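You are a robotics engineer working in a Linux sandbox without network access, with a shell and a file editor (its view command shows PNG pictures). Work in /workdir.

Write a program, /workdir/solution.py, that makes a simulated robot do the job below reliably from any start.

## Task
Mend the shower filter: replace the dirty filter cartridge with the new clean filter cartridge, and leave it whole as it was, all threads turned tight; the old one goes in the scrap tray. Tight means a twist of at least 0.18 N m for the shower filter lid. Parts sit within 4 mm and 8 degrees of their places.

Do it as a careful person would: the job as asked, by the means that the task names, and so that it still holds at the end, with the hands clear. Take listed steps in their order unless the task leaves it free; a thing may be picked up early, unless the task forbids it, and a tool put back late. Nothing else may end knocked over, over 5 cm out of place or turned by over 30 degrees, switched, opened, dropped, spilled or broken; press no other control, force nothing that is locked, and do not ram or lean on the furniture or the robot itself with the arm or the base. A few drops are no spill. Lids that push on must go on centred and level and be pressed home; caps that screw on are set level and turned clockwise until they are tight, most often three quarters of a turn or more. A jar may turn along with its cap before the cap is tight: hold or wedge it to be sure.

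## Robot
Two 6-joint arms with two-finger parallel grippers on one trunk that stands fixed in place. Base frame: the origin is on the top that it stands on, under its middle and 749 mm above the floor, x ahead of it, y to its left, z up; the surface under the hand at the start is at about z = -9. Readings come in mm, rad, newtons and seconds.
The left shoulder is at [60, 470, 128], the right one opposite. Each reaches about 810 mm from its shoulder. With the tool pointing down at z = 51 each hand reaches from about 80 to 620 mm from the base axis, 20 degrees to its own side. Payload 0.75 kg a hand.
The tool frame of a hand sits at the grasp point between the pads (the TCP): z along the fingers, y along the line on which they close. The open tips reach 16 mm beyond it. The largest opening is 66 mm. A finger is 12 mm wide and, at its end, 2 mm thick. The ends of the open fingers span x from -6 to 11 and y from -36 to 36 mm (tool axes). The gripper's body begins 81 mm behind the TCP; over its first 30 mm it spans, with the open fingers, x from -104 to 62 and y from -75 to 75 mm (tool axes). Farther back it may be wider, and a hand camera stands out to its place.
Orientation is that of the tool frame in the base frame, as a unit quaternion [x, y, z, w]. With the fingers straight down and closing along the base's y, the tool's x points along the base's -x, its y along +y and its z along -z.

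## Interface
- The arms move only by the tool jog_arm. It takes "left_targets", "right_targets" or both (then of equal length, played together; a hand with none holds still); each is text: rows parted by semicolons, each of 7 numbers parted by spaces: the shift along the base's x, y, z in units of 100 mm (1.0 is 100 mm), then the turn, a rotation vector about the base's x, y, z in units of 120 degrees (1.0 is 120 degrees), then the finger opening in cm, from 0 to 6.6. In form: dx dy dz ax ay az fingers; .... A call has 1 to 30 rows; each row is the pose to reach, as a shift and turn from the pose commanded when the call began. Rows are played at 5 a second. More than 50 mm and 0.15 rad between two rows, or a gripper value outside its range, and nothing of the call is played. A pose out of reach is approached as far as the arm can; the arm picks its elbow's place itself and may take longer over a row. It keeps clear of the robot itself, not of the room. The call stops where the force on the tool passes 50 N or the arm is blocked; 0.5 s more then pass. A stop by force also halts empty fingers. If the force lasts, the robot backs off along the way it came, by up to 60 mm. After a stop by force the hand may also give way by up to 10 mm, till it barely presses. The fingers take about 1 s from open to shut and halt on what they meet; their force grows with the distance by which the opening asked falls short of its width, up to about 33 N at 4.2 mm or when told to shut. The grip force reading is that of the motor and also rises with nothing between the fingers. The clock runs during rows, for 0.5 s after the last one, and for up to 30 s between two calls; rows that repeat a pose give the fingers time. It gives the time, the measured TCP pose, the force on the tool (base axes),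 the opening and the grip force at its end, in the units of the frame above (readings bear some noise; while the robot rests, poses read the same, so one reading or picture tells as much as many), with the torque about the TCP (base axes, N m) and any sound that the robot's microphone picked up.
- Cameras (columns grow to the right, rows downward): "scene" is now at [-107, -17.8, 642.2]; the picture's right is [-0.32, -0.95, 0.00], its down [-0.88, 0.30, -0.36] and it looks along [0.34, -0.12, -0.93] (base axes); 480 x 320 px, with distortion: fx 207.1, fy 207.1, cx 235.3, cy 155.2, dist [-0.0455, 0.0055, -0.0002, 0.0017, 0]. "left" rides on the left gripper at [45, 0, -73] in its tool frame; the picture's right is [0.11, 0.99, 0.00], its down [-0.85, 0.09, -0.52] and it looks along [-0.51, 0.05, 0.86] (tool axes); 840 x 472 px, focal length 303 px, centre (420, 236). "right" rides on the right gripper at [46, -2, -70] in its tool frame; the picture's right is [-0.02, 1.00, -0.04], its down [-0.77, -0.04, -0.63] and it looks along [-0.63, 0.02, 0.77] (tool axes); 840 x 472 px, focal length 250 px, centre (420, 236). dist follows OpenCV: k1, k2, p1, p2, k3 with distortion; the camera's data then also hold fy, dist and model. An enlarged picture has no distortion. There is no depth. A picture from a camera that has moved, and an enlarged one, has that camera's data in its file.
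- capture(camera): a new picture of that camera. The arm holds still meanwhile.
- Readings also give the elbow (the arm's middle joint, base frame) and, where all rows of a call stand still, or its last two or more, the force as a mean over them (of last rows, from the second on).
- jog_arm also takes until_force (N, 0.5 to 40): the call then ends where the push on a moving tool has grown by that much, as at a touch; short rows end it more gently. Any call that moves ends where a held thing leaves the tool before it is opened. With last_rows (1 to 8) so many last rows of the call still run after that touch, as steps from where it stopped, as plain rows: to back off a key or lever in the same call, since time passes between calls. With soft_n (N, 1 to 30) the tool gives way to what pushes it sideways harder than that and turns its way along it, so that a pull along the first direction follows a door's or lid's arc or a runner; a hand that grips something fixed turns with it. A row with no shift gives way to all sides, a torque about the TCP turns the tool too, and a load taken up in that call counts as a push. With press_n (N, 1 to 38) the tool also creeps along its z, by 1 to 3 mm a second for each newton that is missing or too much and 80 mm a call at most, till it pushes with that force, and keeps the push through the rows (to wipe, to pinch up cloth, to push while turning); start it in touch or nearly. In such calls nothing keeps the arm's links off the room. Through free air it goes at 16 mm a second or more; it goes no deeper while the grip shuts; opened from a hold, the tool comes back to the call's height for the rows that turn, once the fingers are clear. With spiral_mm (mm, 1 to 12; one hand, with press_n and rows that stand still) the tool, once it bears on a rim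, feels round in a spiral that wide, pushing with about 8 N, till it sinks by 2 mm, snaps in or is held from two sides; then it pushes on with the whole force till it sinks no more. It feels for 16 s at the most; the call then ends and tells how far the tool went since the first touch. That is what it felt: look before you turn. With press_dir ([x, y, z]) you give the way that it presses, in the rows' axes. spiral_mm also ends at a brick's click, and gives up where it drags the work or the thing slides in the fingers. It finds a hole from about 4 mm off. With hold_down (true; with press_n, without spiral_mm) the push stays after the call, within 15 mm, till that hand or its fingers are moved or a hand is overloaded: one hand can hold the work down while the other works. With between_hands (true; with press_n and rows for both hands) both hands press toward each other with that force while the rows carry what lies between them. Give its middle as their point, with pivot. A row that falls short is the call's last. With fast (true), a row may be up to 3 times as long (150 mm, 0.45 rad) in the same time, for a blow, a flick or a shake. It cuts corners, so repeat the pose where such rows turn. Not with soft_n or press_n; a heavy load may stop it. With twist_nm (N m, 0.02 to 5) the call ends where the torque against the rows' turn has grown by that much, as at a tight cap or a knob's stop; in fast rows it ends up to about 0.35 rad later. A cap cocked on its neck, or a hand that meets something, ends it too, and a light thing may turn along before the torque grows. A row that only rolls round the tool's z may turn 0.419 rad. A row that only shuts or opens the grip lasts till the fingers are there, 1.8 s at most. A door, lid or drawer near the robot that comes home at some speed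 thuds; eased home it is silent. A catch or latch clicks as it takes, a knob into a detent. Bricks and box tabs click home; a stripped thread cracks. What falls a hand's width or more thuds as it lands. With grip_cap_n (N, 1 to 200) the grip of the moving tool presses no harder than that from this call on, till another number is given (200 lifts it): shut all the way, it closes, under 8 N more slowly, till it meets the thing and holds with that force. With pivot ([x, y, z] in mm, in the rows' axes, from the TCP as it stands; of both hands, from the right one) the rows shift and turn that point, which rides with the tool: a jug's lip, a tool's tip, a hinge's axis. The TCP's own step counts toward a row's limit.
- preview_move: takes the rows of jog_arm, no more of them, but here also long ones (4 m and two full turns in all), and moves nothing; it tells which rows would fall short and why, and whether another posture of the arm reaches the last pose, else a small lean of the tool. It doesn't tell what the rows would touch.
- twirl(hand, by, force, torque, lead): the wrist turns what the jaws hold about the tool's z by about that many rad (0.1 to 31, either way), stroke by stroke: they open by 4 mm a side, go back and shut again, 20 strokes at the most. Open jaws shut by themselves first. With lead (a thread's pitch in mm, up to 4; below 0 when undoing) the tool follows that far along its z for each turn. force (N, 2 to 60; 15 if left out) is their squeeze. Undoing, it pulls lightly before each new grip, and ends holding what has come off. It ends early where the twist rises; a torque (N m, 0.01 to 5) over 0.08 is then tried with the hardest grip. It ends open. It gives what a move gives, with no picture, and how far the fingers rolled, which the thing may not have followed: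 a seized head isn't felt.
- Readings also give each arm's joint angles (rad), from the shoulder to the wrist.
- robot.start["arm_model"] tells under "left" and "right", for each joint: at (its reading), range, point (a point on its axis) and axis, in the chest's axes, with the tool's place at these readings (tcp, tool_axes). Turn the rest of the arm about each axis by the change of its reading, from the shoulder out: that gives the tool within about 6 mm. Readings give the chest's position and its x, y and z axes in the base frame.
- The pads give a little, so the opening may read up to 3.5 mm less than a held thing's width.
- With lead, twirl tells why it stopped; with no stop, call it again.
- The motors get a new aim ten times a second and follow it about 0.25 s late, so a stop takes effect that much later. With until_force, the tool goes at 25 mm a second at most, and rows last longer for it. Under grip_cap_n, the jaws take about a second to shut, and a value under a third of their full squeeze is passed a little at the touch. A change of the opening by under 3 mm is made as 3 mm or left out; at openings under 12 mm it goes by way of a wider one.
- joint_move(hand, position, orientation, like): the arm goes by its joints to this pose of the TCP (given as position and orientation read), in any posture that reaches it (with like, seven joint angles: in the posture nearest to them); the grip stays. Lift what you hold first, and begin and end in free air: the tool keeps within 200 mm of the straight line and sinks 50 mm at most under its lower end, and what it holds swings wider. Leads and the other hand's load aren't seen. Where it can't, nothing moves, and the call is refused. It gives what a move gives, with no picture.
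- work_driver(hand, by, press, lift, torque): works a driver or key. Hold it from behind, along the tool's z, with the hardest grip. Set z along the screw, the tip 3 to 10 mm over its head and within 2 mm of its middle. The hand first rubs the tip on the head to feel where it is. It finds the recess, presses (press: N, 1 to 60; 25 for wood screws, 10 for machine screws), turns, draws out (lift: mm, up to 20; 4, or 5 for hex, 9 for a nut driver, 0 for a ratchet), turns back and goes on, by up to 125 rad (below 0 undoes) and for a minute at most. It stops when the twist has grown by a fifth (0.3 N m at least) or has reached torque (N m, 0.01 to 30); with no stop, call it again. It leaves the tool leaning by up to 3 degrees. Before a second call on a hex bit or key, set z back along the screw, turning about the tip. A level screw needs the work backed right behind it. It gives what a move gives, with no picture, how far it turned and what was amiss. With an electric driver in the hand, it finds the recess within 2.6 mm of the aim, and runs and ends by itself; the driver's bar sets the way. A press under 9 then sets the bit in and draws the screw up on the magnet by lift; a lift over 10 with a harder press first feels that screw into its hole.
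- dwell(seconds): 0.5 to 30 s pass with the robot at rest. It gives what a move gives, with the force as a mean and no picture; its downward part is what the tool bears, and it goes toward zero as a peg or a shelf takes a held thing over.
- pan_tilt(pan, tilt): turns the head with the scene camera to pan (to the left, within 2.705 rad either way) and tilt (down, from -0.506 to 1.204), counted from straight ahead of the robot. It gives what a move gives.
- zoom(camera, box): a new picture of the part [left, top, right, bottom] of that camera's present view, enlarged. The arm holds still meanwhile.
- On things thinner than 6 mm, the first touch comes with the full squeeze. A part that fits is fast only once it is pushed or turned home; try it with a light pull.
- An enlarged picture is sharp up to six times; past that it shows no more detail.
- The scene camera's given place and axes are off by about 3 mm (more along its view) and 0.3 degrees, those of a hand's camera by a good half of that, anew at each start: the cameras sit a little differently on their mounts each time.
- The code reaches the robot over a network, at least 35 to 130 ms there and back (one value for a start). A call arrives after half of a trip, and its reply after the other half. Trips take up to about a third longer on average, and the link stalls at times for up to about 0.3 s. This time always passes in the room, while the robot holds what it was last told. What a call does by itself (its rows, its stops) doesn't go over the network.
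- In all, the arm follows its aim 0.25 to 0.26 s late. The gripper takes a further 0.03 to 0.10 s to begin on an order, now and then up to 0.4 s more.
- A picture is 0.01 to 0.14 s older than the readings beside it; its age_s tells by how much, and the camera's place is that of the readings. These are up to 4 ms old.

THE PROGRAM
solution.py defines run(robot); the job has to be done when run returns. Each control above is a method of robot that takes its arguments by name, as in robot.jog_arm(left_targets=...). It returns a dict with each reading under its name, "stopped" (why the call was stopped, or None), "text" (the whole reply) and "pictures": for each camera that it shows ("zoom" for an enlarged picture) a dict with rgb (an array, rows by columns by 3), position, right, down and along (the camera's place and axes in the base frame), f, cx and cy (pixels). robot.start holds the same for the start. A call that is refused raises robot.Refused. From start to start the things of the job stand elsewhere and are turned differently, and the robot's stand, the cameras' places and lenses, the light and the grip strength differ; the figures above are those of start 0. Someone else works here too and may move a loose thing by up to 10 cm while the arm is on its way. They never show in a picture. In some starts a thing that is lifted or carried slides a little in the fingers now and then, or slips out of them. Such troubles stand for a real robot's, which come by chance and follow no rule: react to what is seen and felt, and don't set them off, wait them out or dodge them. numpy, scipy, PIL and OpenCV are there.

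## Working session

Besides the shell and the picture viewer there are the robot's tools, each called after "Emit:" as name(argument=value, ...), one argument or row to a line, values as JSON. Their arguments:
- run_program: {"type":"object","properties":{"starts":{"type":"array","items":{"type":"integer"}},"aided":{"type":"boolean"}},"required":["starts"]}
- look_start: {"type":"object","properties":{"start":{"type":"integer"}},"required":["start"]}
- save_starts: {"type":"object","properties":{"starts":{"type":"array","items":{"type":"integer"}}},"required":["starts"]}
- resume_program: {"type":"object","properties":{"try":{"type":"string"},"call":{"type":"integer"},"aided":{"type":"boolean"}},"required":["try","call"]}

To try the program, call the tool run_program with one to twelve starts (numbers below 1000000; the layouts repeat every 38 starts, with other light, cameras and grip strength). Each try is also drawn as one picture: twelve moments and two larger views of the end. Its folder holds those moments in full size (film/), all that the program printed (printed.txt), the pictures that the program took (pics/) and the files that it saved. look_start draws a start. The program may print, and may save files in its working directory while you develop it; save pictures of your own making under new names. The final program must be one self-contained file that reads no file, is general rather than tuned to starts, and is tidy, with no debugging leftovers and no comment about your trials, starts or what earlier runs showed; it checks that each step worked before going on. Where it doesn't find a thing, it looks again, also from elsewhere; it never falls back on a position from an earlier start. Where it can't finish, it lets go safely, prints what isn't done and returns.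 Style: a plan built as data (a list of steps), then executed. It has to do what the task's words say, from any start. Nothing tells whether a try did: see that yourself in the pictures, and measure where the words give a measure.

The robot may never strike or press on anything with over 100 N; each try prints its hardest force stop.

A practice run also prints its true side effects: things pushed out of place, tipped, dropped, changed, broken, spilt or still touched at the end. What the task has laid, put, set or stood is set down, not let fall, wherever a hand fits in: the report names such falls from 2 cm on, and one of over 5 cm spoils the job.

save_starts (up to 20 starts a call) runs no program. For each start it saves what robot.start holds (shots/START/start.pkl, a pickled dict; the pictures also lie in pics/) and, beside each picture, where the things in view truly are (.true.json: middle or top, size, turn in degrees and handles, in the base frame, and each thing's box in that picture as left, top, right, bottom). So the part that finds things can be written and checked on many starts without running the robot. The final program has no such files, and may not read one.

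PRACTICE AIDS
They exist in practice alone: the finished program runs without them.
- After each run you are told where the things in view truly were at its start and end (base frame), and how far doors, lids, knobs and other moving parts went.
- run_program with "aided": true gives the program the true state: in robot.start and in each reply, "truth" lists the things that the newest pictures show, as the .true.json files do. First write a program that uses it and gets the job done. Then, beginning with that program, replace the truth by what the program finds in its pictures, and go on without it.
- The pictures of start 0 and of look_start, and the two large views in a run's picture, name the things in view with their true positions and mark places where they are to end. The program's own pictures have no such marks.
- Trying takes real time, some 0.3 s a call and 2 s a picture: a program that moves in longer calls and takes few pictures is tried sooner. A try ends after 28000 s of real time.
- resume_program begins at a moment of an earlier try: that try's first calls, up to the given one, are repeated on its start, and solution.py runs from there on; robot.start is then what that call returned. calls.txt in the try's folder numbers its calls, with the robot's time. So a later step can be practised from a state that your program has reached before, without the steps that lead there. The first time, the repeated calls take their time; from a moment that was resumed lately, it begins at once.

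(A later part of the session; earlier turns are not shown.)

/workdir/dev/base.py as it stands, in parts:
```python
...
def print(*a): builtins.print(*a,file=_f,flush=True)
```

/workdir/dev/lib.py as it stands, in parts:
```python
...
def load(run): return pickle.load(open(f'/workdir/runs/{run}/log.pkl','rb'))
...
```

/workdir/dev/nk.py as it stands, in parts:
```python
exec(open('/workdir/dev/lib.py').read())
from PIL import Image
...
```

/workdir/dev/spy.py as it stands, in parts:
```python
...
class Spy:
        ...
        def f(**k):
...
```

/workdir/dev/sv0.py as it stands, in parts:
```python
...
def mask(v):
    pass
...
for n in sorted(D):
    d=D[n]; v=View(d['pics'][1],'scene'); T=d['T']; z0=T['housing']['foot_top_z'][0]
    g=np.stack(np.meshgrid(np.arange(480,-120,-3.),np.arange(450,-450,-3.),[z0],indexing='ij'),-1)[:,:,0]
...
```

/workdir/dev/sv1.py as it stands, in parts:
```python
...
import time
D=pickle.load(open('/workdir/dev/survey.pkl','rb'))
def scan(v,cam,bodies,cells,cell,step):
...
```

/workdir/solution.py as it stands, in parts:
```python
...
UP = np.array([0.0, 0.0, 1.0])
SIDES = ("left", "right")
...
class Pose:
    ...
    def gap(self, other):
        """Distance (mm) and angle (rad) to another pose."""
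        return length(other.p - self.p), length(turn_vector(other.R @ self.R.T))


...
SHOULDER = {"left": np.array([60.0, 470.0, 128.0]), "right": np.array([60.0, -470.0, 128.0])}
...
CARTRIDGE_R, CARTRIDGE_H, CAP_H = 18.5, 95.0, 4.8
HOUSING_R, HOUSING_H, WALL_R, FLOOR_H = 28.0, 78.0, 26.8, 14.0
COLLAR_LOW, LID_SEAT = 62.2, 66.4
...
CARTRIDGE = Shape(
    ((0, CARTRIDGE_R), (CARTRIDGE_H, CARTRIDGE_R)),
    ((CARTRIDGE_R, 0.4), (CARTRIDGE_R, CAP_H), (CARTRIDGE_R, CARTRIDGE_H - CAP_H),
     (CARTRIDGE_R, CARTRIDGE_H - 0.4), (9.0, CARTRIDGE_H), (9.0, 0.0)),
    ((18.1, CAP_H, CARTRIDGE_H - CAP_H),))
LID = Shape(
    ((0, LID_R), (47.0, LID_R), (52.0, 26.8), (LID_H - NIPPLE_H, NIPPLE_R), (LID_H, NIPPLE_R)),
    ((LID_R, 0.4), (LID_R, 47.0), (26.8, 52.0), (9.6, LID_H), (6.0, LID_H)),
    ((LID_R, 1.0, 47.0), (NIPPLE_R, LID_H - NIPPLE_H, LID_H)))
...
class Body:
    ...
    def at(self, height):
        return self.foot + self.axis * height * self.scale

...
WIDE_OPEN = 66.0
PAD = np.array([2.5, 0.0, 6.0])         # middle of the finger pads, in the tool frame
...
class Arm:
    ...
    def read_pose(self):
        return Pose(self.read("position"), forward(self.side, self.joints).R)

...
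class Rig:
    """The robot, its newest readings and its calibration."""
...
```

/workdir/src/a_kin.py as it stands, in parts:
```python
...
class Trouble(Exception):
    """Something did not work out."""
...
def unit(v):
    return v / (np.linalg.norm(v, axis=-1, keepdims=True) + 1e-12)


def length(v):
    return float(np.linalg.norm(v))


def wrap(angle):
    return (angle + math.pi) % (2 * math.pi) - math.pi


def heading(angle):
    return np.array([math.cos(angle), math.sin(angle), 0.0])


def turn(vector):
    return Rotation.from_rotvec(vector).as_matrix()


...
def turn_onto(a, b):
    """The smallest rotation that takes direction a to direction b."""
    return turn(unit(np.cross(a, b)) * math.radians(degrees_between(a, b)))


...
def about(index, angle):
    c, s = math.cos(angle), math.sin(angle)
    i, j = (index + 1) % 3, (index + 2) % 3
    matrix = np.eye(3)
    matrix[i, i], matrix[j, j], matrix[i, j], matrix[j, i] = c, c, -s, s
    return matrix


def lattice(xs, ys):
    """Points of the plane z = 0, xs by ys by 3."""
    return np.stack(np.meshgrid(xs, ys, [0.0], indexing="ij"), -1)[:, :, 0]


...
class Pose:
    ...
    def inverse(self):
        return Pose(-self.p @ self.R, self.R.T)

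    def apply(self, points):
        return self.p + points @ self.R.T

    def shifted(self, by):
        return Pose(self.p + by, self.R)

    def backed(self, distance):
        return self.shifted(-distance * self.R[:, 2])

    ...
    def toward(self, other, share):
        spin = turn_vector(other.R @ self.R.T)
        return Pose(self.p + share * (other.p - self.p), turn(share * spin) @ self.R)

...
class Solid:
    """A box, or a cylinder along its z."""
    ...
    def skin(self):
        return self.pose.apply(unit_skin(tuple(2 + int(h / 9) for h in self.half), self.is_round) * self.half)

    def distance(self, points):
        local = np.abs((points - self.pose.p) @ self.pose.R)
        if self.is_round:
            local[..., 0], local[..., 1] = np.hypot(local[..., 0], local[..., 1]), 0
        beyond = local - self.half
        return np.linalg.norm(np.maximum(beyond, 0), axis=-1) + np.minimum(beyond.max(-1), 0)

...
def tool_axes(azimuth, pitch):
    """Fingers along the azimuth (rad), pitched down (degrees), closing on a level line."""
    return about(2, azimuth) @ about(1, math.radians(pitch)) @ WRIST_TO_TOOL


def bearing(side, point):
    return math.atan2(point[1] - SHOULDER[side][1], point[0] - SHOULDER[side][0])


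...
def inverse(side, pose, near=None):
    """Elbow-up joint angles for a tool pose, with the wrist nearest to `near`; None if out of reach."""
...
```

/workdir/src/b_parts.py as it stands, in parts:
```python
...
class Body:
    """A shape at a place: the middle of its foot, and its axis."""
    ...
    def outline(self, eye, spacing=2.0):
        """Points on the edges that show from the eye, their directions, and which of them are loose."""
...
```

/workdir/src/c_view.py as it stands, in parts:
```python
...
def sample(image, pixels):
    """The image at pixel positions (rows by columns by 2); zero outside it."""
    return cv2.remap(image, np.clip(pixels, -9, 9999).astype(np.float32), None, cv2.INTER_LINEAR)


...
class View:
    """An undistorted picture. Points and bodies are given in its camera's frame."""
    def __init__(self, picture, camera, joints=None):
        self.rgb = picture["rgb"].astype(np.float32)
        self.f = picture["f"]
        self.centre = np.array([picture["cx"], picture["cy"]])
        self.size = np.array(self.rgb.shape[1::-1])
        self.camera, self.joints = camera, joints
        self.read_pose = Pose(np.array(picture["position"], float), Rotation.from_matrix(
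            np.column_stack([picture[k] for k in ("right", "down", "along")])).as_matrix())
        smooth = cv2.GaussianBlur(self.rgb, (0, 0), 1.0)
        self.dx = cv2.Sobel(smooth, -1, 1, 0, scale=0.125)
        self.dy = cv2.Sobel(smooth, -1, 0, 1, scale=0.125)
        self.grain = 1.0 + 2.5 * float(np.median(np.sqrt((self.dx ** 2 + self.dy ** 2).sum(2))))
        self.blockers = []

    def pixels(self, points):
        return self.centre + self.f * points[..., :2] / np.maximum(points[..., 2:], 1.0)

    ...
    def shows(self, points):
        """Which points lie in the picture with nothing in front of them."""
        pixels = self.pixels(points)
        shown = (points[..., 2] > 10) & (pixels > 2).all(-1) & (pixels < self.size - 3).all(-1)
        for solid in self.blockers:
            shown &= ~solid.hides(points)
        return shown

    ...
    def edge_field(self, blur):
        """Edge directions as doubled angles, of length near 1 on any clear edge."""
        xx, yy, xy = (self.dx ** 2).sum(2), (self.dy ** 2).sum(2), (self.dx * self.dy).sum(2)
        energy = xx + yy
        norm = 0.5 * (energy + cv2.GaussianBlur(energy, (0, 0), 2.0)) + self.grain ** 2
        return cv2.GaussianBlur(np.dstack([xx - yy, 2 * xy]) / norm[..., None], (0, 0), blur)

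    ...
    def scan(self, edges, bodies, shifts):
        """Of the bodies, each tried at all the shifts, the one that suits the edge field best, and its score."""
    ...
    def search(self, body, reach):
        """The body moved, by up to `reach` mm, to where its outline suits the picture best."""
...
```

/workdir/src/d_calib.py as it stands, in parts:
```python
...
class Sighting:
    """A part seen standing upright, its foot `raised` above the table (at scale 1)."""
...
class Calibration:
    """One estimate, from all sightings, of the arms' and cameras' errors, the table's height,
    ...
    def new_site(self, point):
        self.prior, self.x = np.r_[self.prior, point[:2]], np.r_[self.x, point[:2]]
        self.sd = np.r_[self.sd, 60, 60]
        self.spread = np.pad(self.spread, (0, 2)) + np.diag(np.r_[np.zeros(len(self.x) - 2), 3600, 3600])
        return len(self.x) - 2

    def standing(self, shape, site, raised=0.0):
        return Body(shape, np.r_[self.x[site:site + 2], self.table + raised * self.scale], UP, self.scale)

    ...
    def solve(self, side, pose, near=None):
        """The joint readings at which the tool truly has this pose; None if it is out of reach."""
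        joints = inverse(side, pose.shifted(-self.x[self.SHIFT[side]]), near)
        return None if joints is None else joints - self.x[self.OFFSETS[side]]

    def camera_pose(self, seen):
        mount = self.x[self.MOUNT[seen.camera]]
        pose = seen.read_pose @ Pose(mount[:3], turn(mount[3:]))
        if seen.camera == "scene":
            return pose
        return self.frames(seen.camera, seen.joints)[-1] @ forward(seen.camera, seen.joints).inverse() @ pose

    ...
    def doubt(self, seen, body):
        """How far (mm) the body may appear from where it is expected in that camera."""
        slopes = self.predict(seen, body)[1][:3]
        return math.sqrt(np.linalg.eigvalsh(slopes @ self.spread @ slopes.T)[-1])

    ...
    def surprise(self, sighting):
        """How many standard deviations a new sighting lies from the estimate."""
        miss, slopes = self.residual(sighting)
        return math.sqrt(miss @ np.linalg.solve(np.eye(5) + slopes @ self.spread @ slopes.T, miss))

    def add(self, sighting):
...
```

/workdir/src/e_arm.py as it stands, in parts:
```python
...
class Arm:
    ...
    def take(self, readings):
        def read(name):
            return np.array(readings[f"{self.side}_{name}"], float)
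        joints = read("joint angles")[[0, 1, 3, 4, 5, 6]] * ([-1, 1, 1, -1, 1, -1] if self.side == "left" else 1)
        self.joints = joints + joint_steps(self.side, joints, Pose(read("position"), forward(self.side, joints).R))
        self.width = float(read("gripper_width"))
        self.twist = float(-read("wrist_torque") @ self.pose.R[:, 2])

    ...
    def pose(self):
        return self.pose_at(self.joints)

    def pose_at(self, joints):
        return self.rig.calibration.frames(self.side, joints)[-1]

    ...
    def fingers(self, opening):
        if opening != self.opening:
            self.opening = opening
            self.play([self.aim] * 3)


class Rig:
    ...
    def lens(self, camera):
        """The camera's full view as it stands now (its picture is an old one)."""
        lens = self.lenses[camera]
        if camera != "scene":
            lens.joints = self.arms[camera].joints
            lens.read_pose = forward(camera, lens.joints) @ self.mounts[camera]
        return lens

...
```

```bash
cd /workdir && cat > src/f_scene.py <<'E'
# --------------------------------------------------------------- the scene

BASE = Pose(ORIGIN, np.eye(3))
ROBOT_BODY = [Solid.rod((0, 0, -20), (0, 0, 45), 62), Solid.rod((0, 0, 45), (0, 0, 110), 54),
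              Solid.rod((-8, 0, 105), (-82, 0, 600), 42),
              *(Solid.box(BASE, (-120, 155), (sign * 365, sign * 575), (-20, 25)) for sign in (-1, 1)),
              *(Solid.rod((60, sign * 470, 25), (60, sign * 470, 165), 85) for sign in (-1, 1))]
CELL = 3.0
MAP = lattice(np.arange(-120, 520, CELL), np.arange(-480, 480, CELL))
WORKSPACE = lattice((-80, 480), (-400, 400))
TRAY_FLOOR, TRAY_RIM = 4.0, 32.0
GOOD_FIT = 0.4


def on_map(layer, points):
    """A layer over MAP, read at these points."""
    cells = (np.asarray(points)[..., 1::-1] - MAP[0, 0, 1::-1]) / CELL
    return sample(layer.astype(np.float32), cells[(None,) * (3 - cells.ndim)]).reshape(cells.shape[:-1])


def biggest_patch(mask, worth=True):
    labels = cv2.connectedComponents(mask.astype(np.uint8))[1]
    return mask & (labels == np.bincount(labels[mask & worth], minlength=1).argmax())


def broad_parts(mask, width):
    disc = cv2.getStructuringElement(cv2.MORPH_ELLIPSE, (int(width / CELL) | 1,) * 2)
    return cv2.morphologyEx(mask.astype(np.uint8), cv2.MORPH_OPEN, disc) > 0


@dataclass(eq=False)
class Part:
    """A part and its whereabouts: at a site, in the housing, lying, in a hand, or unknown."""
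    name: str
    shape: Shape
    fitted: bool = False    # it sits in or on the housing
    raised: float = 0.0     # height of its foot over the table, at scale 1
    site: int = None        # the calibration's site where it stands
    body: Body = None       # how it lies, or how it sits in the tool's frame
    hand: Arm = None

    @property
    def known(self):
        return self.fitted or self.site is not None or self.body is not None


class Scene:
    """What is where, as the cameras show it."""

    def __init__(self, rig):
        self.rig, self.calibration = rig, rig.calibration
        self.housing = Part("filter", CLOSED_FILTER)
        self.lid = Part("lid", LID, True, LID_SEAT)
        self.dirty = Part("dirty cartridge", CARTRIDGE, True, FLOOR_H)
        self.clean = Part("clean cartridge", CARTRIDGE)
        self.parts = (self.housing, self.clean, self.dirty, self.lid)
        self.inland = None      # over MAP: the distance to the end of the free table top
        self.tray = None
        self.boards = []

    def body(self, part):
        if part.body is not None:
            return part.body.moved(part.hand.pose) if part.hand else part.body
        body = self.calibration.standing(part.shape, self.whole(part).site, part.raised)
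        if part.shape is CLOSED_FILTER:
            return replace(body, play=(self.lid.raised - LID_SEAT) * body.scale)
        return body

    def whole(self, part):
        return self.housing if part.fitted else part

    def note(self, part, fitted=False, raised=0.0, site=None, body=None, hand=None):
        """Record a part's new whereabouts."""
        part.fitted, part.raised, part.site, part.body, part.hand = fitted, raised, site, body, hand
        self.housing.shape = (CLOSED_FILTER if self.lid.fitted else
                              OPEN_FILTER if self.clean.fitted or self.dirty.fitted else EMPTY_HOUSING)

    def note_standing(self, part, foot):
        self.note(part, raised=TRAY_FLOOR * self.in_tray(foot), site=self.calibration.new_site(foot))

    def in_tray(self, point, margin=0.0):
        return bool(self.tray and np.all(np.abs(self.tray.pose.inverse().apply(point))[:2]
                                         < self.tray.half[:2] - margin))

    def ground(self, point):
        """The point of the table or of the tray's floor under this one."""
        return np.r_[point[:2], self.calibration.table + TRAY_FLOOR * self.in_tray(point)]

    def solids(self, but=()):
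        """Everything that stands on the table, bar the tray."""
        loose = [part for part in self.parts if part.known and not (part.fitted or part.hand or part in but)]
        return ROBOT_BODY + self.boards + [solid for part in loose for solid in self.body(part).solids()]

    def tray_walls(self):
        if self.tray is None:
            return []
        x, y, z = self.tray.half
        return [Solid.box(self.tray.pose, *spans, (-z, z)) for sign in (-1, 1)
                for spans in (((sign * x, sign * (x - 10)), (-y, y)), ((-x, x), (sign * y, sign * (y - 10))))]

    def view(self, camera, points, margin=0.0, of=None):
        """A new picture that knows what may hide the part it is taken of."""
        view = self.rig.picture(camera, points, margin)
        view.to_camera = self.calibration.camera_pose(view).inverse()
        solids = self.solids(but=(of,)) + (self.tray_walls() if of else [])
        for side, arm in self.rig.arms.items():
            solids += arm.solids()[len(LINK_BOXES):-3] if side == camera else arm.solids()
        for part in self.parts:
            solids += self.body(part).solids() if part.hand and part is not of else []
        view.blockers = [solid.moved(view.to_camera) for solid in solids]
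        return view

    def glance(self, camera, part, body, reach):
        """Look for the part within `reach` mm of this body. Gives the view and the fit, if it is a good one."""
        view = self.view(camera, [body.foot, body.top], body.radius + reach, part)
        fit = view.fit(view.search(body.moved(view.to_camera), reach))
        return view, fit if fit and fit.quality > GOOD_FIT else None

    def sight(self, camera, part, reach=6.0):
        """Look at a part where it should be, and learn from it; tells whether it is there."""
        part, calibration = self.whole(part), self.calibration
        body = self.body(part)
        view, fit = self.glance(camera, part, body, min(60, reach + 2.5 * calibration.doubt(self.rig.lens(camera), body)))
        if fit is None:
            return False
        if part.body is not None:
            part.body = fit.body.moved(view.to_camera.inverse())
            return True
        sighting = Sighting(camera, view.joints, view.read_pose, fit, part.site, part.raised)
        if calibration.surprise(sighting) > 5:
            sighting.site = calibration.new_site(body.foot)
            if calibration.surprise(sighting) > 6:
                return False
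        part.site = sighting.site
        calibration.add(sighting)
        if part.shape is CLOSED_FILTER and fit.play_sd < 0.7:
            self.lid.raised = LID_SEAT + fit.body.play / fit.body.scale
        return True

    def expect(self, camera, part):
        if not (self.sight(camera, part) or self.sight(camera, part, 20.0)):
            raise Trouble(f"the {part.name} is not where it was")

    def check_grip(self, part):
        """Measure how a held part sits in the fingers."""
        arm, body = part.hand, self.body(part)
        if arm.width < 8:
            self.note(part)
            raise Trouble(f"the {part.name} has left the fingers")
        view = self.view(arm.side, [body.foot, body.top], body.radius + 25, part)
        to_camera = view.to_camera @ arm.pose
        swung = [part.body.moved(to_camera @ BASE.turned(about(1, angle), PAD)) for angle in np.arange(-30, 31) / 35]
        slid = lattice(np.arange(-6, 7, 1.5), np.arange(-6, 16, 3)).reshape(-1, 3)[:, [0, 2, 1]]
        fit = view.fit(view.scan(view.edge_field(2.5), swung, slid @ to_camera.R.T)[1])
        if fit and fit.quality > GOOD_FIT:
            part.body = fit.body.moved(to_camera.inverse())

    def contrast(self, view, height=0.0):
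        """Over MAP: -1 where the bare table shows, 1 where something else does, 0 where nothing shows."""
        points = view.to_camera.apply(MAP + (self.calibration.table + height) * UP)
        shown = view.shows(points)
        colour = sample(cv2.GaussianBlur(view.rgb, (0, 0), 1.2), view.pixels(points)) + 4
        colour /= colour.sum(2, keepdims=True)
        if self.tray is None:
            table = shown & (np.abs(MAP[..., 0] - 90) < 90) & (np.abs(MAP[..., 1]) < 300)
        else:
            table = shown & (self.inland > 10) & (self.tray.distance(MAP) > 20)
        if table.sum() < 500:
            return np.zeros(shown.shape)
        bare = np.median(colour[table], 0)
        return shown * np.sign(np.linalg.norm(colour - bare, axis=2) - 0.02 - 0.17 * length(bare - 1 / 3))

    def map_table(self, view):
        """Find the table's top, and a board that leans on it."""
        contrast = self.contrast(view)
        bare = biggest_patch(broad_parts(contrast < 0, 15))
        if not bare.any():
            raise Trouble("the table is not in sight")
        hull = cv2.convexHull(np.argwhere(bare.T).astype(np.int32))
        top = cv2.fillConvexPoly(np.zeros(bare.shape, np.uint8), hull, 1) > 0
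        covered = broad_parts(contrast > 0, 80)
        labels = cv2.connectedComponents(covered.astype(np.uint8))[1]
        outlying = covered & np.isin(labels, np.flatnonzero(np.bincount(labels[covered], minlength=1) * CELL ** 2 > 3e4))
        outlying |= covered & np.isin(labels, labels[-1])
        board = biggest_patch(outlying, top)
        self.boards = []
        if broad_parts(board & top, 45).any():
            rim = MAP[board & (cv2.dilate(bare.astype(np.uint8), np.ones((5, 5))) > 0)]
            normals = np.array([heading(angle) for angle in np.radians(np.arange(360))])
            depths = rim @ normals.T - np.percentile(MAP[board][::7] @ normals.T, 2, axis=0)
            best = (np.abs(depths) < 8).sum(0).argmax()
            foot = rim[np.abs(depths[:, best]) < 8]
            frame = Pose(foot.mean(0) + self.calibration.table * UP, about(2, math.radians(best)))
            ends = (foot - frame.p) @ frame.R[:, 1]
            leaning = Pose(frame.p, frame.R @ about(1, math.radians(28)))
            self.boards = [Solid.box(leaning, (-4, 170), (ends.min() - 40, ends.max() + 40), (0, 340))]
            top &= ~board
        self.inland = CELL * cv2.distanceTransform(np.pad(top, 1).astype(np.uint8), cv2.DIST_L2, 5)[1:-1, 1:-1]

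    def find_tray(self, view):
        """Lay a rectangle on what is not bare table; tells whether the tray was seen."""
        signs = np.minimum(self.contrast(view), self.contrast(view, TRAY_RIM - 4)) * (self.inland > 0) - 0.1
        sizes = ([np.round(2 * self.tray.half[:2] / CELL).astype(int)] if self.tray else
                 [(a, b) for a in range(39, 64, 2) for b in range(33, a + 1, 2) if b > 0.7 * a])
        sheet = lattice(*[np.arange(-480, 480, CELL)] * 2)
        best = (-math.inf,)
        for yaw in np.radians(np.arange(0, 180, 4)):
            points = Pose(WORKSPACE.mean((0, 1)), about(2, yaw)).apply(sheet)
            turned = on_map(signs, points)
            for size in sizes:
                sums = cv2.boxFilter(turned, -1, (int(size[1]), int(size[0])), normalize=False)
                if sums.max() > best[0]:
                    best = sums.max(), size, yaw, points.reshape(-1, 3)[sums.argmax()]
        score, size, yaw, middle = best
        if score < (0.3 if self.tray else 0.65) * size[0] * size[1]:
            return False
        level = (self.calibration.table + TRAY_RIM / 2) * UP
        if self.tray is None or signs[self.tray.distance(MAP + level) < 0].sum() < 0.88 * score:
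            self.tray = Solid(Pose(middle + level, about(2, yaw)), np.r_[np.array(size) * CELL, TRAY_RIM] / 2)
        return True

    def looks_dirty(self, view, body):
        """Whether a cartridge's pleats are brown."""
        facing = unit(np.cross(body.axis, np.cross(body.axis, body.middle))) * body.radius
        points = np.array([[body.at(height) + turn(swing * body.axis) @ facing for height in range(68, 86, 2)]
                           for swing in (-0.6, -0.3, 0, 0.3, 0.6)])
        red, green, blue = sample(view.rgb, view.pixels(points)).mean((0, 1))
        return red > 1.3 * green and red > 1.6 * blue

    def find(self, camera, part):
        """Search the table for a part, standing or lying; tells whether it was found."""
        self.note(part)
        if part is not self.housing and self.housing.site is not None and self.find_in_housing(camera, part):
            return True
        view = self.view(camera, WORKSPACE, of=part)
        edges, others = view.edge_field(1.0 if camera == "scene" else 2.5), self.solids()
        scales = [self.calibration.scale] if self.calibration.sightings else [0.92, 0.97, 1.03, 1.08]
        shifts = lattice(*[np.arange(-21, 22, 3)] * 2).reshape(-1, 3) @ view.to_camera.R.T
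        cells = MAP[::15, ::15][cv2.dilate(self.inland, np.ones((15, 15)))[::15, ::15] > 0]
        lying = [heading(angle) for angle in np.radians(np.arange(0, 180 if part.shape is CARTRIDGE else 360, 10))]
        for axes in ([UP], lying)[:1 if part is self.housing else 2]:
            found = [view.scan(edges, [Body(part.shape, self.ground(cell) + (1 - axis[2]) * scale * part.shape.radius * UP,
                                            axis, scale).moved(view.to_camera)
                                       for axis in axes for scale in scales], shifts) for cell in cells]
            bodies = [body.moved(view.to_camera.inverse()) for score, body in sorted(found, key=lambda f: -f[0])
                      if score > 0.25]
            bodies = [body for body in bodies if on_map(self.inland, body.middle) > 0
                      and min(solid.distance(body.middle[None])[0] for solid in others) > 8]
            if any(self.confirm(camera, part, body) for body in bodies[:3]):
                return True
        return False

    def confirm(self, camera, part, body):
        """Take a close look at what may be the part, and note it if it is."""
        view, fit = self.glance(camera, part, body, 8.0)
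        if fit is None or fit.quality < 0.45:
            return False
        if part.shape is CARTRIDGE and self.looks_dirty(view, fit.body) != (part is self.dirty):
            return False
        if body.axis[2] < 0.5:
            self.note(part, body=body)
            return True
        self.calibration.x[Calibration.SCALE] = body.scale
        self.note_standing(part, body.foot)
        if not self.sight(camera, part):
            self.note(part)
        return part.known

    def find_in_housing(self, camera, part):
        """Look whether the part sits in or on the housing, and note how."""
        if self.lid.fitted or part.shape is CARTRIDGE and self.housing.shape is not EMPTY_HOUSING:
            return False
        housing = self.body(self.housing)
        seat = FLOOR_H if part.shape is CARTRIDGE else HOUSING_H - 4
        self.note(part, True, seat)
        view, fit = self.glance(camera, self.housing, self.body(self.housing), 8.0)
        self.note(part)
        view.blockers += [solid.moved(view.to_camera) for solid in housing.solids()]
        view.blockers.append(Solid.rod(housing.foot, housing.at(COLLAR_LOW), housing.radius).moved(view.to_camera))
        upper = view.fit(view.search(replace(housing, shape=part.shape, foot=housing.at(seat)).moved(view.to_camera), 16))
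        if upper is None or upper.quality < GOOD_FIT:
            return False
        if fit and length(view.pixels(fit.body.top) - view.pixels(upper.body.top)) < 2 * view.f / fit.body.top[2]:
            self.note(part, True, (FLOOR_H if part.shape is CARTRIDGE else LID_SEAT) + fit.body.play / housing.scale)
        else:
            self.note(part, body=upper.body.moved(view.to_camera.inverse()))
        return True

    def review(self):
        """Look whether things are where they were, and follow those that are not; tells whether any had moved."""
        view, tray = self.view("scene", WORKSPACE), self.tray
        arms = [solid for arm in self.rig.arms.values() for solid in arm.solids()]
        edges, moved = view.edge_field(1.0), False
        shifts = lattice(*[np.arange(-4, 5, 2)] * 2).reshape(-1, 3) @ view.to_camera.R.T
        for part in self.parts:
            if part.known and not (part.fitted or part.hand):
                view.blockers = [solid.moved(view.to_camera) for solid in arms + self.solids(but=(part,))]
                body = self.body(part).moved(view.to_camera)
                shown = view.shows(body.outline(ORIGIN)[0]).mean()
                if shown > 0.8 and view.scan(edges, [body], shifts)[0] < 0.3 and not self.sight("scene", part):
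                    moved = True
                    if not self.find("scene", part):
                        raise Trouble(f"the {part.name} is gone")
        view.blockers = [solid.moved(view.to_camera) for solid in arms + self.solids()]
        self.find_tray(view)
        return moved or self.tray is not tray


E
python3 - <<'E'
s=open('/workdir/src/c_view.py').read()
s=s.replace("        self.blockers = []\n","        self.to_camera = None   # takes the base frame to the camera's\n        self.blockers = []      # solids that may hide what is looked for\n")
open('/workdir/src/c_view.py','w').write(s)
E
cat > dev/sv2.py <<'E'
exec(open('/workdir/dev/lib.py').read())
import time
D=pickle.load(open('/workdir/dev/survey.pkl','rb'))
class Fake:
    Refused=KeyError
    def __init__(s,d): s.start=d['start']
def make(n):
    d=D[n]; rig=Rig(Fake(d))
    for a in rig.arms.values(): a.take(d['last'])
    rig.lenses['scene']=View(d['pics'][0],'scene'); V=[View(p,'scene') for p in d['pics'][1:8]]
    def picture(cam,points,margin=0):
        if points is WORKSPACE: return V[0]
        return min(V[1:],key=lambda v:np.abs((v.pixels(v.read_pose.inverse().apply(np.array(points)))-v.size/2)/v.size).max())
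    rig.picture=picture
    return rig,Scene(rig)
if __name__=='__main__':
  ims=[]; out={}
  for n in sorted(D):
    rig,S=make(n); T=D[n]['T']; t=time.time()
    S.map_table(S.view('scene',WORKSPACE)); ok=[S.find('scene',S.housing),S.find('scene',S.clean),S.find_tray(S.view('scene',WORKSPACE))]
    o=f'{n} {"" if all(ok) else ok} '
    if ok[0] and ok[1]: o+='%s %s s%.3f z%.0f'%((S.body(S.housing).foot[:2]-T['housing']['centre'][:2]).round(),(S.body(S.clean).foot[:2]-T['clean']['centre'][:2]).round(),rig.calibration.scale-T['clean']['size'][2]/95,rig.calibration.table-T['clean']['foot_top_z'][0])
    if ok[2] and 'scrap' in T: o+=' tray %s %s'%((S.tray.pose.p[:2]-T['scrap']['centre'][:2]).round(),2*S.tray.half[:2]-T['scrap']['size'][:2])
    print(o,len(S.boards),'%.1fs'%(time.time()-t))
    v=S.view('scene',WORKSPACE); im=np.ascontiguousarray(sample(v.rgb,v.pixels(v.to_camera.apply(MAP)))[...,::-1]).astype(np.uint8)
    im[(S.inland>0)&(S.inland<5)]=(0,255,0)
    for s in S.solids()+S.tray_walls(): im[np.abs(s.distance(MAP+UP*5))<2]=(0,0,255)
    ims.append(im[::-1,::-1]); out[n]=(S.inland,[(b.pose.p,b.pose.R,b.half) for b in S.boards+[S.tray]])
  sheet(ims,6); pickle.dump(out,open('/workdir/dev/maps.pkl','wb'))
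E
rm -f dev/v.png; python3 dev/sv2.py
```

```text
Traceback (most recent call last):
  File "/workdir/dev/sv2.py", line 20, in <module>
    S.map_table(S.view('scene',WORKSPACE)); ok=[S.find('scene',S.housing),S.find('scene',S.clean),S.find_tray(S.view('scene',WORKSPACE))]
    ~~~~~~~~~~~^^^^^^^^^^^^^^^^^^^^^^^^^^^
  File "/workdir/src/f_scene.py", line 178, in map_table
    raise Trouble("the table is not in sight")
Trouble: the table is not in sight
```

View /workdir/dev/v.png

```text
The path /workdir/dev/v.png does not exist. Please provide a valid path.
```

```bash
cd /workdir && python3 - <<'E'
s=open('/workdir/src/f_scene.py').read()
s=s.replace('''ROBOT_BODY = [Solid.rod((0, 0, -20), (0, 0, 45), 62), Solid.rod((0, 0, 45), (0, 0, 110), 54),
              Solid.rod((-8, 0, 105), (-82, 0, 600), 42),
''','''ROBOT_BODY = [Solid.rod((0, 0, -20), (0, 0, 20), 57), Solid.rod((0, 0, 20), (-80, 0, 380), 28),
''')
open('/workdir/src/f_scene.py','w').write(s)
E
rm -f dev/v.png; python3 dev/sv2.py
```

```text
0  [2. 0.] [1. 1.] s-0.004 z4 tray [-0. -0.] [ 2. -2.] 1 5.9s
1  [ 4. -0.] [3. 2.] s0.009 z-4 tray [ 5. -1.] [ 0. -4.] 0 5.0s
2  [0. 0.] [-1. -0.] s-0.004 z3 0 4.4s
3  [2. 3.] [3. 2.] s-0.007 z-2 tray [3. 4.] [-1.  3.] 1 6.2s
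4  [-2.  3.] [-3.  4.] s-0.010 z-0 tray [-3.  6.] [-1.  3.] 1 5.4s
5  [-8.  1.] [-8.  1.] s-0.008 z2 tray [-7.  3.] [0. 4.] 1 5.5s
6  [-2.  1.] [-2.  0.] s-0.009 z-2 tray [-0.  3.] [-4. -2.] 1 5.6s
7  [ 1. -1.] [ 0. -1.] s-0.009 z2 tray [1. 4.] [-2.  0.] 1 5.3s
8  [ 2. -2.] [ 2. -2.] s-0.013 z1 1 5.7s
9  [4. 1.] [3. 3.] s0.008 z-3 tray [ 6. -4.] [ 3. -4.] 0 4.7s
10  [-5. -5.] [-4. -5.] s-0.009 z1 1 5.4s
11  [ 5. -1.] [ 4. -2.] s0.001 z-1 tray [ 7. -4.] [-3.  3.] 0 5.3s
12  [ 0. -2.] [-1. -4.] s-0.000 z3 tray [-0. -4.] [ 3. -3.] 0 5.0s
13  [-4.  4.] [-3.  3.] s-0.010 z0 1 5.5s
14  [5. 0.] [5. 2.] s0.011 z-3 tray [ 8. -5.] [-1.  6.] 0 5.4s
15  [-1.  2.] [-0.  2.] s-0.007 z-3 tray [3. 4.] [ 2. -1.] 1 5.6s
16  [ 3. -5.] [ 0. -5.] s-0.003 z-4 tray [ 5. -2.] [-2.  1.] 1 5.1s
17  [ 2. -1.] [3. 0.] s-0.010 z-3 tray [ 2. -3.] [-3.  1.] 0 4.8s
18  [2. 4.] [0. 3.] s0.002 z2 0 4.8s
19  [-1.  3.] [2. 1.] s-0.009 z-3 0 5.0s
20  [7. 3.] [6. 4.] s0.001 z-3 0 4.4s
21  [0. 3.] [-0.  3.] s-0.004 z-1 tray [-1.  2.] [-3.  2.] 0 4.5s
22  [ 3. -3.] [ 1. -3.] s0.005 z-4 tray [6. 3.] [4. 1.] 1 5.7s
25  [2. 2.] [1. 3.] s-0.007 z-5 tray [-0.  5.] [1. 0.] 1 5.6s
27  [-5.  6.] [-5.  7.] s-0.020 z-0 tray [-7.  7.] [-3. -1.] 1 5.4s
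28  [4. 4.] [5. 3.] s0.005 z-2 0 4.7s
29  [-1. -1.] [-4. -4.] s-0.009 z4 tray [2. 2.] [-1.  1.] 0 5.0s
31  [ 4. -0.] [ 2. -0.] s-0.005 z0 0 4.9s
34  [6. 1.] [ 5. -1.] s0.004 z-3 0 4.1s
36  [5. 1.] [4. 1.] s-0.001 z-5 tray [6. 7.] [0. 1.] 1 5.8s
```

View /workdir/dev/v.png

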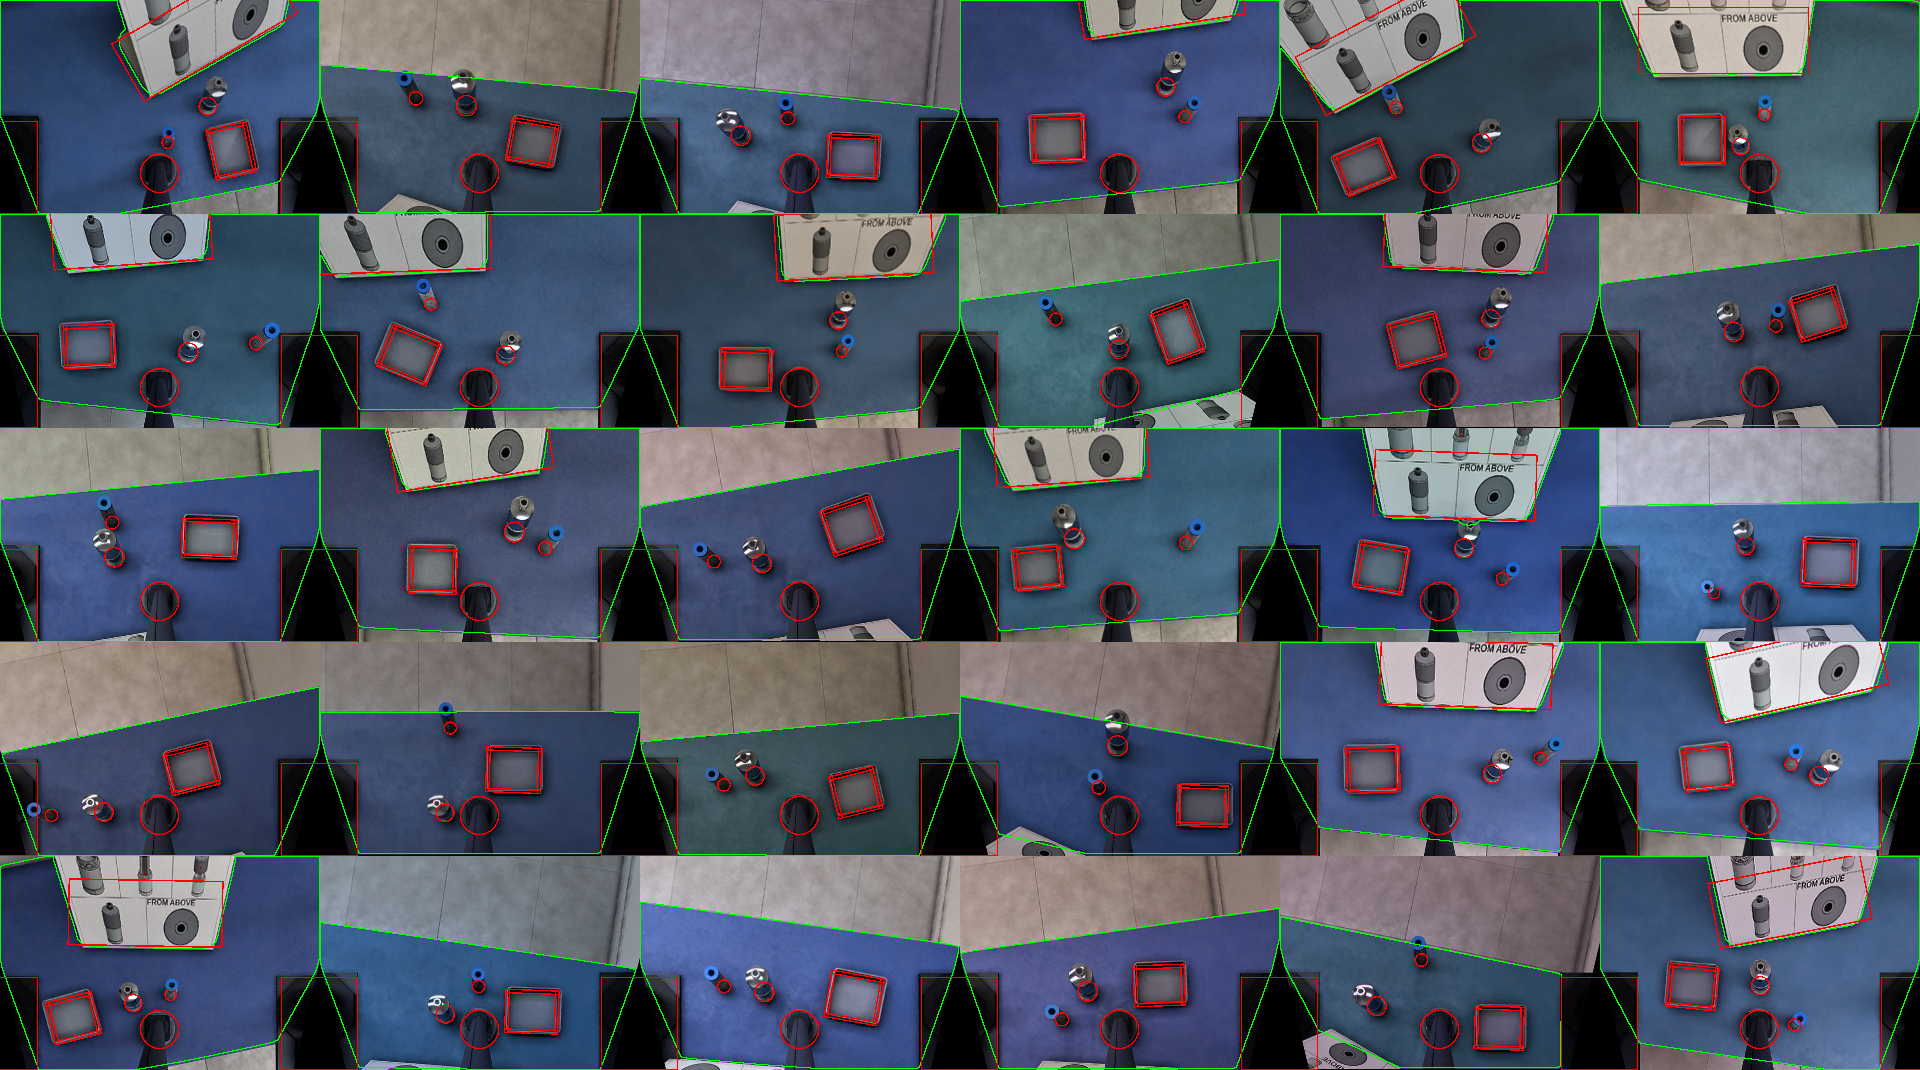

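```bash
cd /workdir && cat > src/g_plan.py <<'E'
# ---------------------------------------------------------------- planning

MAST_ROOM = [Solid.rod((0, 0, -20), (0, 0, 45), 64), Solid.rod((0, 0, 45), (0, 0, 110), 54),
             Solid.rod((-8, 0, 105), (-82, 0, 600), 42)]
MARGIN = 6.0            # the least room that a hand keeps at work
STAND_OFF = 45.0        # how far short of a grip the hand stops to look
NIPPLE_OPENING = 38.0


def grip_on(body, tilt=0.0):
    """How a body sits in the tool's frame when it is taken at its top, the fingers tilted by so many degrees."""
    bite = 11.0 * body.scale if body.shape is not CARTRIDGE else 23.0 if body.axis[2] > 0.5 else 52.0
    sin, cos = math.sin(math.radians(tilt)), math.cos(math.radians(tilt))
    axis = np.array([-sin, 0, -cos])
    depth = bite - 10 * cos - 7 * abs(sin)
    return replace(body, foot=PAD - axis * (length(body.top - body.foot) - depth), axis=axis)


def opening_for(shape):
    return 58.0 if shape is CARTRIDGE else NIPPLE_OPENING


def stance(held, body, azimuth):
    """The tool's pose that puts what it holds in the place of this body."""
    axes = tool_axes(azimuth, 90)
    axes = turn_onto(axes @ held.axis, body.axis) @ axes
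    return Pose(body.foot - axes @ held.foot, axes)


def side_grip(housing, axes):
    return Pose(housing.foot + max(50 * housing.scale, 49.5) * UP - axes @ (PAD + 2 * UP), axes)


@dataclass
class Hold:
    """One hand holds the housing from the side; the other turns the lid from above, between two azimuths."""
    holder: Arm
    axes: np.ndarray
    turner: Arm
    least: float
    most: float


@dataclass
class Transfer:
    """How an arm takes a part in order to bring it to a place."""
    arm: Arm
    tilt: float
    azimuth: float
    place: np.ndarray


class Planner:
    """Finds postures and ways that keep clear of the scene."""

    def __init__(self, scene):
        self.scene, self.arms, self.calibration = scene, scene.rig.arms, scene.calibration

    def obstacles(self, but=(), arm=None):
        """What is in the way; if an arm is given, the other arm is among it."""
        solids = MAST_ROOM + self.scene.solids(but) + self.scene.tray_walls()
        return solids + (self.arms[OTHER[arm.side]].solids() if arm else [])

    def clearance(self, solids, obstacles):
        """The room (mm, up to 40) between these solids and the obstacles or the table."""
        points = np.vstack([solid.skin() for solid in solids])
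        room = min(40.0, points[:, 2].min() - self.calibration.table + 2)
        low, high = points.min(0), points.max(0)
        for solid in obstacles:
            extent = np.abs(solid.pose.R) @ solid.half + max(room, 0)
            if np.all(solid.pose.p + extent > low) and np.all(solid.pose.p - extent < high):
                room = min(room, solid.distance(points).min())
        return room

    def room_at(self, arm, pose, opening, obstacles):
        joints = arm.solve(pose)
        return -math.inf if joints is None else self.clearance(arm.solids(joints, opening)[1:], obstacles)

    def route(self, arm, goal, margin=18.0):
        """Joint angles, a set for each row, along a clear and low way to the goal; None if there is none."""
        obstacles, start, end = self.obstacles(arm=arm), arm.joints, arm.solve(goal)
        if end is None:
            return None
        load = [solid for part in self.scene.parts if part.hand is arm for solid in part.body.solids()]

        def room(joints):
            pose = arm.pose_at(joints)
            return self.clearance(arm.solids(joints)[1:] + [solid.moved(pose) for solid in load], obstacles)

        def is_clear(joints):
            here = arm.pose_at(joints).p
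            return room(joints) > min(margin, *(spare - 3 + 0.12 * length(here - p) for p, spare in ends))

        def rows(first, last):
            distance, angle = arm.pose_at(first).gap(arm.pose_at(last))
            count = math.ceil(max(1, distance / 22, angle / 0.1, np.abs(last - first).max() / 0.11))
            return list(np.linspace(first, last, count + 1)[1:])

        ends = [(arm.pose.p, room(start)), (goal.p, room(end))]
        if ends[1][1] < 0:
            return None
        for vias in self.detours(arm.pose, goal):
            corners = [start, *map(arm.solve, vias), end]
            if all(joints is not None for joints in corners) and all(map(is_clear, corners[1:-1])):
                path = [joints for pair in itertools.pairwise(corners) for joints in rows(*pair)]
                if all(map(is_clear, path[::4] + path[2::4] + path[1::2])):
                    return path
        return None

    @staticmethod
    def detours(start, goal):
        """Lists of poses to pass on the way, the short and low ones first."""
        random, ways = np.random.default_rng(0), [(0, [])]
        for spread, rise in itertools.product((0, 0, 40, 40, 80, 80, 150), [8, 12, 25, 50, 80, 120, 160, 220] * 6):
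            shifts = np.c_[random.normal(0, spread, (2, 2)), rise * random.uniform(0.6, 1, 2)]
            turned = random.choice([0, 0, 0.5, 1]), random.choice([1, 1, 0.5, 0])
            vias = [Pose(end.p + shift, start.toward(goal, share).R)
                    for end, shift, share in zip((start, goal), shifts, sorted(turned))]
            way = sum(length(b.p - a.p) for a, b in itertools.pairwise([start, *vias, goal]))
            ways.append((way + 2 * rise, vias))
        return [vias for _, vias in sorted(ways, key=lambda way: way[0])]

    def headroom(self, body):
        """How far a body has to rise to be clear of what it stands in."""
        scene, rim = self.scene, self.calibration.table + TRAY_RIM * self.scene.in_tray(body.foot)
        if body.shape in (CARTRIDGE, LID):
            housing = scene.body(scene.housing)
            if length((body.foot - housing.foot)[:2]) < 20:
                rim = housing.at(HOUSING_H if body.shape is CARTRIDGE else FLOOR_H + CARTRIDGE_H)[2]
        return max(0.0, rim + 14 + body.radius * length(body.axis[:2]) - body.foot[2])

    def azimuth_for(self, arm, held, body, obstacles):
        """An azimuth at which the arm can take or leave what it holds in the place of this body; or None."""
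        if body.axis[2] < 0.5:
            along = math.atan2(body.axis[1], body.axis[0])
            azimuths = [along, along + math.pi]
        else:
            azimuths = bearing(arm.side, body.foot) + 0.35 * np.array(sorted(range(-9, 10), key=abs))
        rise = (self.headroom(body) + 8) * UP
        for azimuth in azimuths:
            pose = stance(held, body, azimuth)
            if all(self.room_at(arm, stop, opening_for(body.shape), obstacles) > MARGIN
                   for stop in (pose.shifted(rise), pose, pose.backed(STAND_OFF))) and abs(arm.solve(pose)[4]) > 0.2:
                return azimuth
        return None

    def transfer(self, part, places, tilts, start=None, sides=SIDES):
        """The first way to bring the part to one of the places with a single grip; or None."""
        start, obstacles = start or self.scene.body(part), self.obstacles(but=(part, self.scene.housing))
        housing = self.scene.body(self.scene.housing)

        def azimuth(side, tilt, body):
            near = part is self.scene.housing or length((body.foot - housing.foot)[:2]) < 20
            return self.azimuth_for(self.arms[side], grip_on(start, tilt), body,
                                    obstacles + ([] if near else housing.solids()))

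        takes = functools.cache(lambda side, tilt: azimuth(side, tilt, start))
        sides = sorted(sides, key=lambda side: length(start.foot - SHOULDER[side]))
        for tilt, side, place in itertools.product(tilts, sides, places):
            if takes(side, tilt) is not None and azimuth(side, tilt, replace(start, foot=place, axis=UP)) is not None:
                return Transfer(self.arms[side], tilt, takes(side, tilt), place)
        return None

    def spots(self, part, near, keep_free=(), room=35.0):
        """Free places on the table for the part, the nearest first."""
        points = MAP[::6, ::6].reshape(-1, 3)
        radius = part.shape.radius * self.calibration.scale
        points = points[(on_map(self.scene.inland, points) > radius + room) & (points[:, 0] > 0)]
        points = points + self.calibration.table * UP
        for solid, height in itertools.product([self.scene.tray, *self.obstacles(but=(part,)), *keep_free], (10, 70)):
            points = points[solid.distance(points + height * UP) > radius + room]
        return sorted(points, key=lambda point: length(point - near))

    def hold(self, housing=None, but=()):
        """The best way to hold the housing and turn its lid; or None."""
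        scene, best = self.scene, (0, None)
        housing = replace(housing or scene.body(scene.housing), shape=CLOSED_FILTER, play=0.0)
        obstacles = self.obstacles(but=(scene.housing, *but))
        for side, turner in self.arms.items():
            azimuths = bearing(side, housing.foot) + np.linspace(-2.7, 2.7, 19)
            poses = [stance(grip_on(housing), housing, azimuth) for azimuth in azimuths]
            if turner.solve(poses[9].backed(65)) is None:
                continue
            postures = [turner.solids(turner.solve(pose), NIPPLE_OPENING)[1:]
                        if self.room_at(turner, pose, NIPPLE_OPENING, obstacles) > MARGIN else None for pose in poses]
            for ease, axes, solids in self.side_grips(self.arms[OTHER[side]], housing, obstacles)[:4]:
                marks = "".join("x" if posture and self.clearance(posture, solids) > MARGIN else " "
                                for posture in postures)
                run = max(marks.split(), key=len, default="")
                if len(run) > 6 and ease + len(run) > best[0]:
                    first = marks.index(run)
                    best = ease + len(run), Hold(self.arms[OTHER[side]], axes, turner,
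                                                 azimuths[first], azimuths[first + len(run) - 1])
        return best[1]

    def side_grips(self, arm, housing, obstacles):
        """Ways to take the housing from the side, the easiest first: (ease, tool axes, the arm's solids)."""
        grips = []
        for swing in np.arange(-1.35, 1.4, 0.15):
            axes = tool_axes(bearing(arm.side, housing.foot) + swing, 14)
            pose = side_grip(housing, axes)
            stops = [pose, pose.backed(STAND_OFF), pose.backed(STAND_OFF).shifted(30 * UP)]
            path = [arm.solve(stop) for stop in stops]
            if any(joints is None or abs(joints[4]) < 0.2 or abs(joints[3] - path[0][3]) > 1 for joints in path):
                continue
            if min(self.room_at(arm, stop, WIDE_OPEN, obstacles) for stop in stops) > MARGIN:
                points = np.vstack([solid.skin() for joints in path[:2] for solid in arm.solids(joints, WIDE_OPEN)[3:]])
                room = min(solid.distance(points).min() for solid in obstacles)
                grips.append((0.5 * min(room, 25) + 10 - 4 * abs(swing), axes, arm.solids(path[0], WIDE_OPEN)))
        return sorted(grips, key=lambda grip: -grip[0])


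E
cat > dev/pl1.py <<'E'
__name__='x'
exec(open('/workdir/dev/sv2.py').read())
M=pickle.load(open('/workdir/dev/maps.pkl','rb'))
def world(n):
    rig,S=make(n); T=D[n]['T']; c=rig.calibration; c.x[0]=T['clean']['foot_top_z'][0]; c.x[1]=T['clean']['size'][2]/95
    S.inland=M[n][0]; so=[Solid(Pose(p,R),h) for p,R,h in M[n][1]]; S.boards=so[:-1]; S.tray=so[-1]
    S.note_standing(S.housing,np.array(T['housing']['centre'])); S.note_standing(S.clean,np.array(T['clean']['centre']))
    return rig,S,Planner(S)
def hs(h): return 'none' if h is None else '%s az%.0f sw%.0f range %.1f'%(h.holder.side,np.degrees(math.atan2(*h.axes[1::-1,2])),np.degrees(wrap(math.atan2(*h.axes[1::-1,2])-bearing(h.holder.side,H.foot))),h.most-h.least)
def ts(t): return 'none' if t is None else '%s%d'%(t.arm.side[0],t.tilt)
for n in sorted(D):
    rig,S,P=world(n); t=time.time(); H=S.body(S.housing); h=P.hold(); o=f'{n} s{H.scale:.2f} {H.foot[:2]} {hs(h)}'
    if h is None:
        o+=' | w/o clean: '+hs(P.hold(but=(S.clean,)))
        for p in P.spots(S.housing,H.foot,room=12):
            h=P.hold(replace(H,foot=p))
            if h: o+=f' | at {p[:2]} {hs(h)}'; S.note_standing(S.housing,p); H=S.body(S.housing); break
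    o+=' old '+ts(P.transfer(S.dirty,[S.ground(S.tray.pose.p)],(0,15,30,45)))+' new '+ts(P.transfer(S.clean,[H.at(14)],(0,15,30,45)))
    print(o,'%.1fs'%(time.time()-t))
E
python3 dev/pl1.py
```

```text
0 s0.94 [ 200. -145.] none | w/o clean: left az-77 sw-0 range 5.4 | at [ 222. -174.] left az-76 sw1 range 5.4 old r0 new r0 0.9s
1 s1.07 [200.  39.] right az92 sw17 range 5.4 old r0 new l0 0.1s
2 s1.04 [113. 176.] none | w/o clean: right az111 sw26 range 5.4 | at [150. 204.] right az134 sw49 range 5.4 old l30 new l0 1.5s
3 s0.98 [ 257. -142.] left az-72 sw-0 range 5.4 old r30 new r0 0.1s
4 s1.01 [  94. -129.] left az-130 sw-43 range 5.4 old l30 new r15 0.1s
5 s0.93 [90. 54.] none | w/o clean: none | at [132.  42.] left az-89 sw-3 range 4.2 old l0 new r0 1.2s
6 s1.05 [106. -87.] left az-145 sw-60 range 3.3 old l15 new r0 0.1s
7 s0.99 [ 97. -77.] left az-163 sw-77 range 3.0 old l0 new l0 0.1s
8 s0.94 [ 199. -115.] left az-85 sw-9 range 5.4 old l15 new r0 0.2s
9 s0.98 [111.   0.] left az-153 sw-69 range 3.6 old r0 new l0 0.2s
10 s0.98 [ 211. -149.] left az-111 sw-34 range 5.4 old r0 new r0 0.1s
11 s1.01 [162.  78.] right az157 sw77 range 5.4 old r15 new l0 0.1s
12 s1.03 [132. 137.] right az109 sw26 range 5.4 old l30 new l0 0.1s
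13 s1.07 [ 212. -108.] left az-75 sw-0 range 5.4 old r15 new r0 0.1s
14 s1.00 [109. 112.] right az128 sw43 range 5.4 old r15 new l0 0.1s
15 s1.07 [189. 134.] right az78 sw-0 range 5.4 old l0 new r30 0.2s
16 s1.02 [157. -68.] left az-106 sw-26 range 5.4 old l15 new r0 0.1s
17 s0.94 [164.  42.] left az-85 sw-9 range 5.4 old r0 new l0 0.3s
18 s0.99 [  8. 162.] right az155 sw60 range 5.4 old l15 new l0 0.1s
19 s0.97 [  9. 100.] none | w/o clean: none | at [ 42. 132.] right az152 sw57 range 2.4 old l15 new l0 0.7s
20 s0.99 [112. 130.] right az119 sw34 range 5.4 old l30 new l0 0.2s
21 s1.07 [209.   3.] right az73 sw-0 range 5.4 old r0 new l0 0.3s
22 s0.96 [ 121. -156.] left az-110 sw-26 range 5.4 old r30 new r0 0.1s
25 s1.00 [ 117. -181.] none | w/o clean: left az-111 sw-26 range 5.4 | at [ 222. -246.] left az-103 sw-18 range 5.4 old r30 new r0 6.9s
27 s0.93 [84. 72.] none | w/o clean: none | at [96. 60.] left az-111 sw-24 range 4.2 old l0 new r0 0.5s
28 s0.96 [42. 98.] none | w/o clean: none | at [ 60. 132.] right az159 sw67 range 2.7 old l30 new l0 0.9s
29 s1.03 [113. 106.] right az128 sw43 range 5.4 old r15 new l0 0.2s
31 s1.05 [111.  95.] right az145 sw60 range 5.4 old l15 new l0 0.2s
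34 s1.00 [ 64. 187.] none | w/o clean: right az133 sw43 range 5.4 | at [ 60. 204.] right az116 sw26 range 5.4 old l45 new l0 0.4s
36 s0.97 [126.  -4.] right az116 sw34 range 3.9 old l0 new r0 0.2s
```

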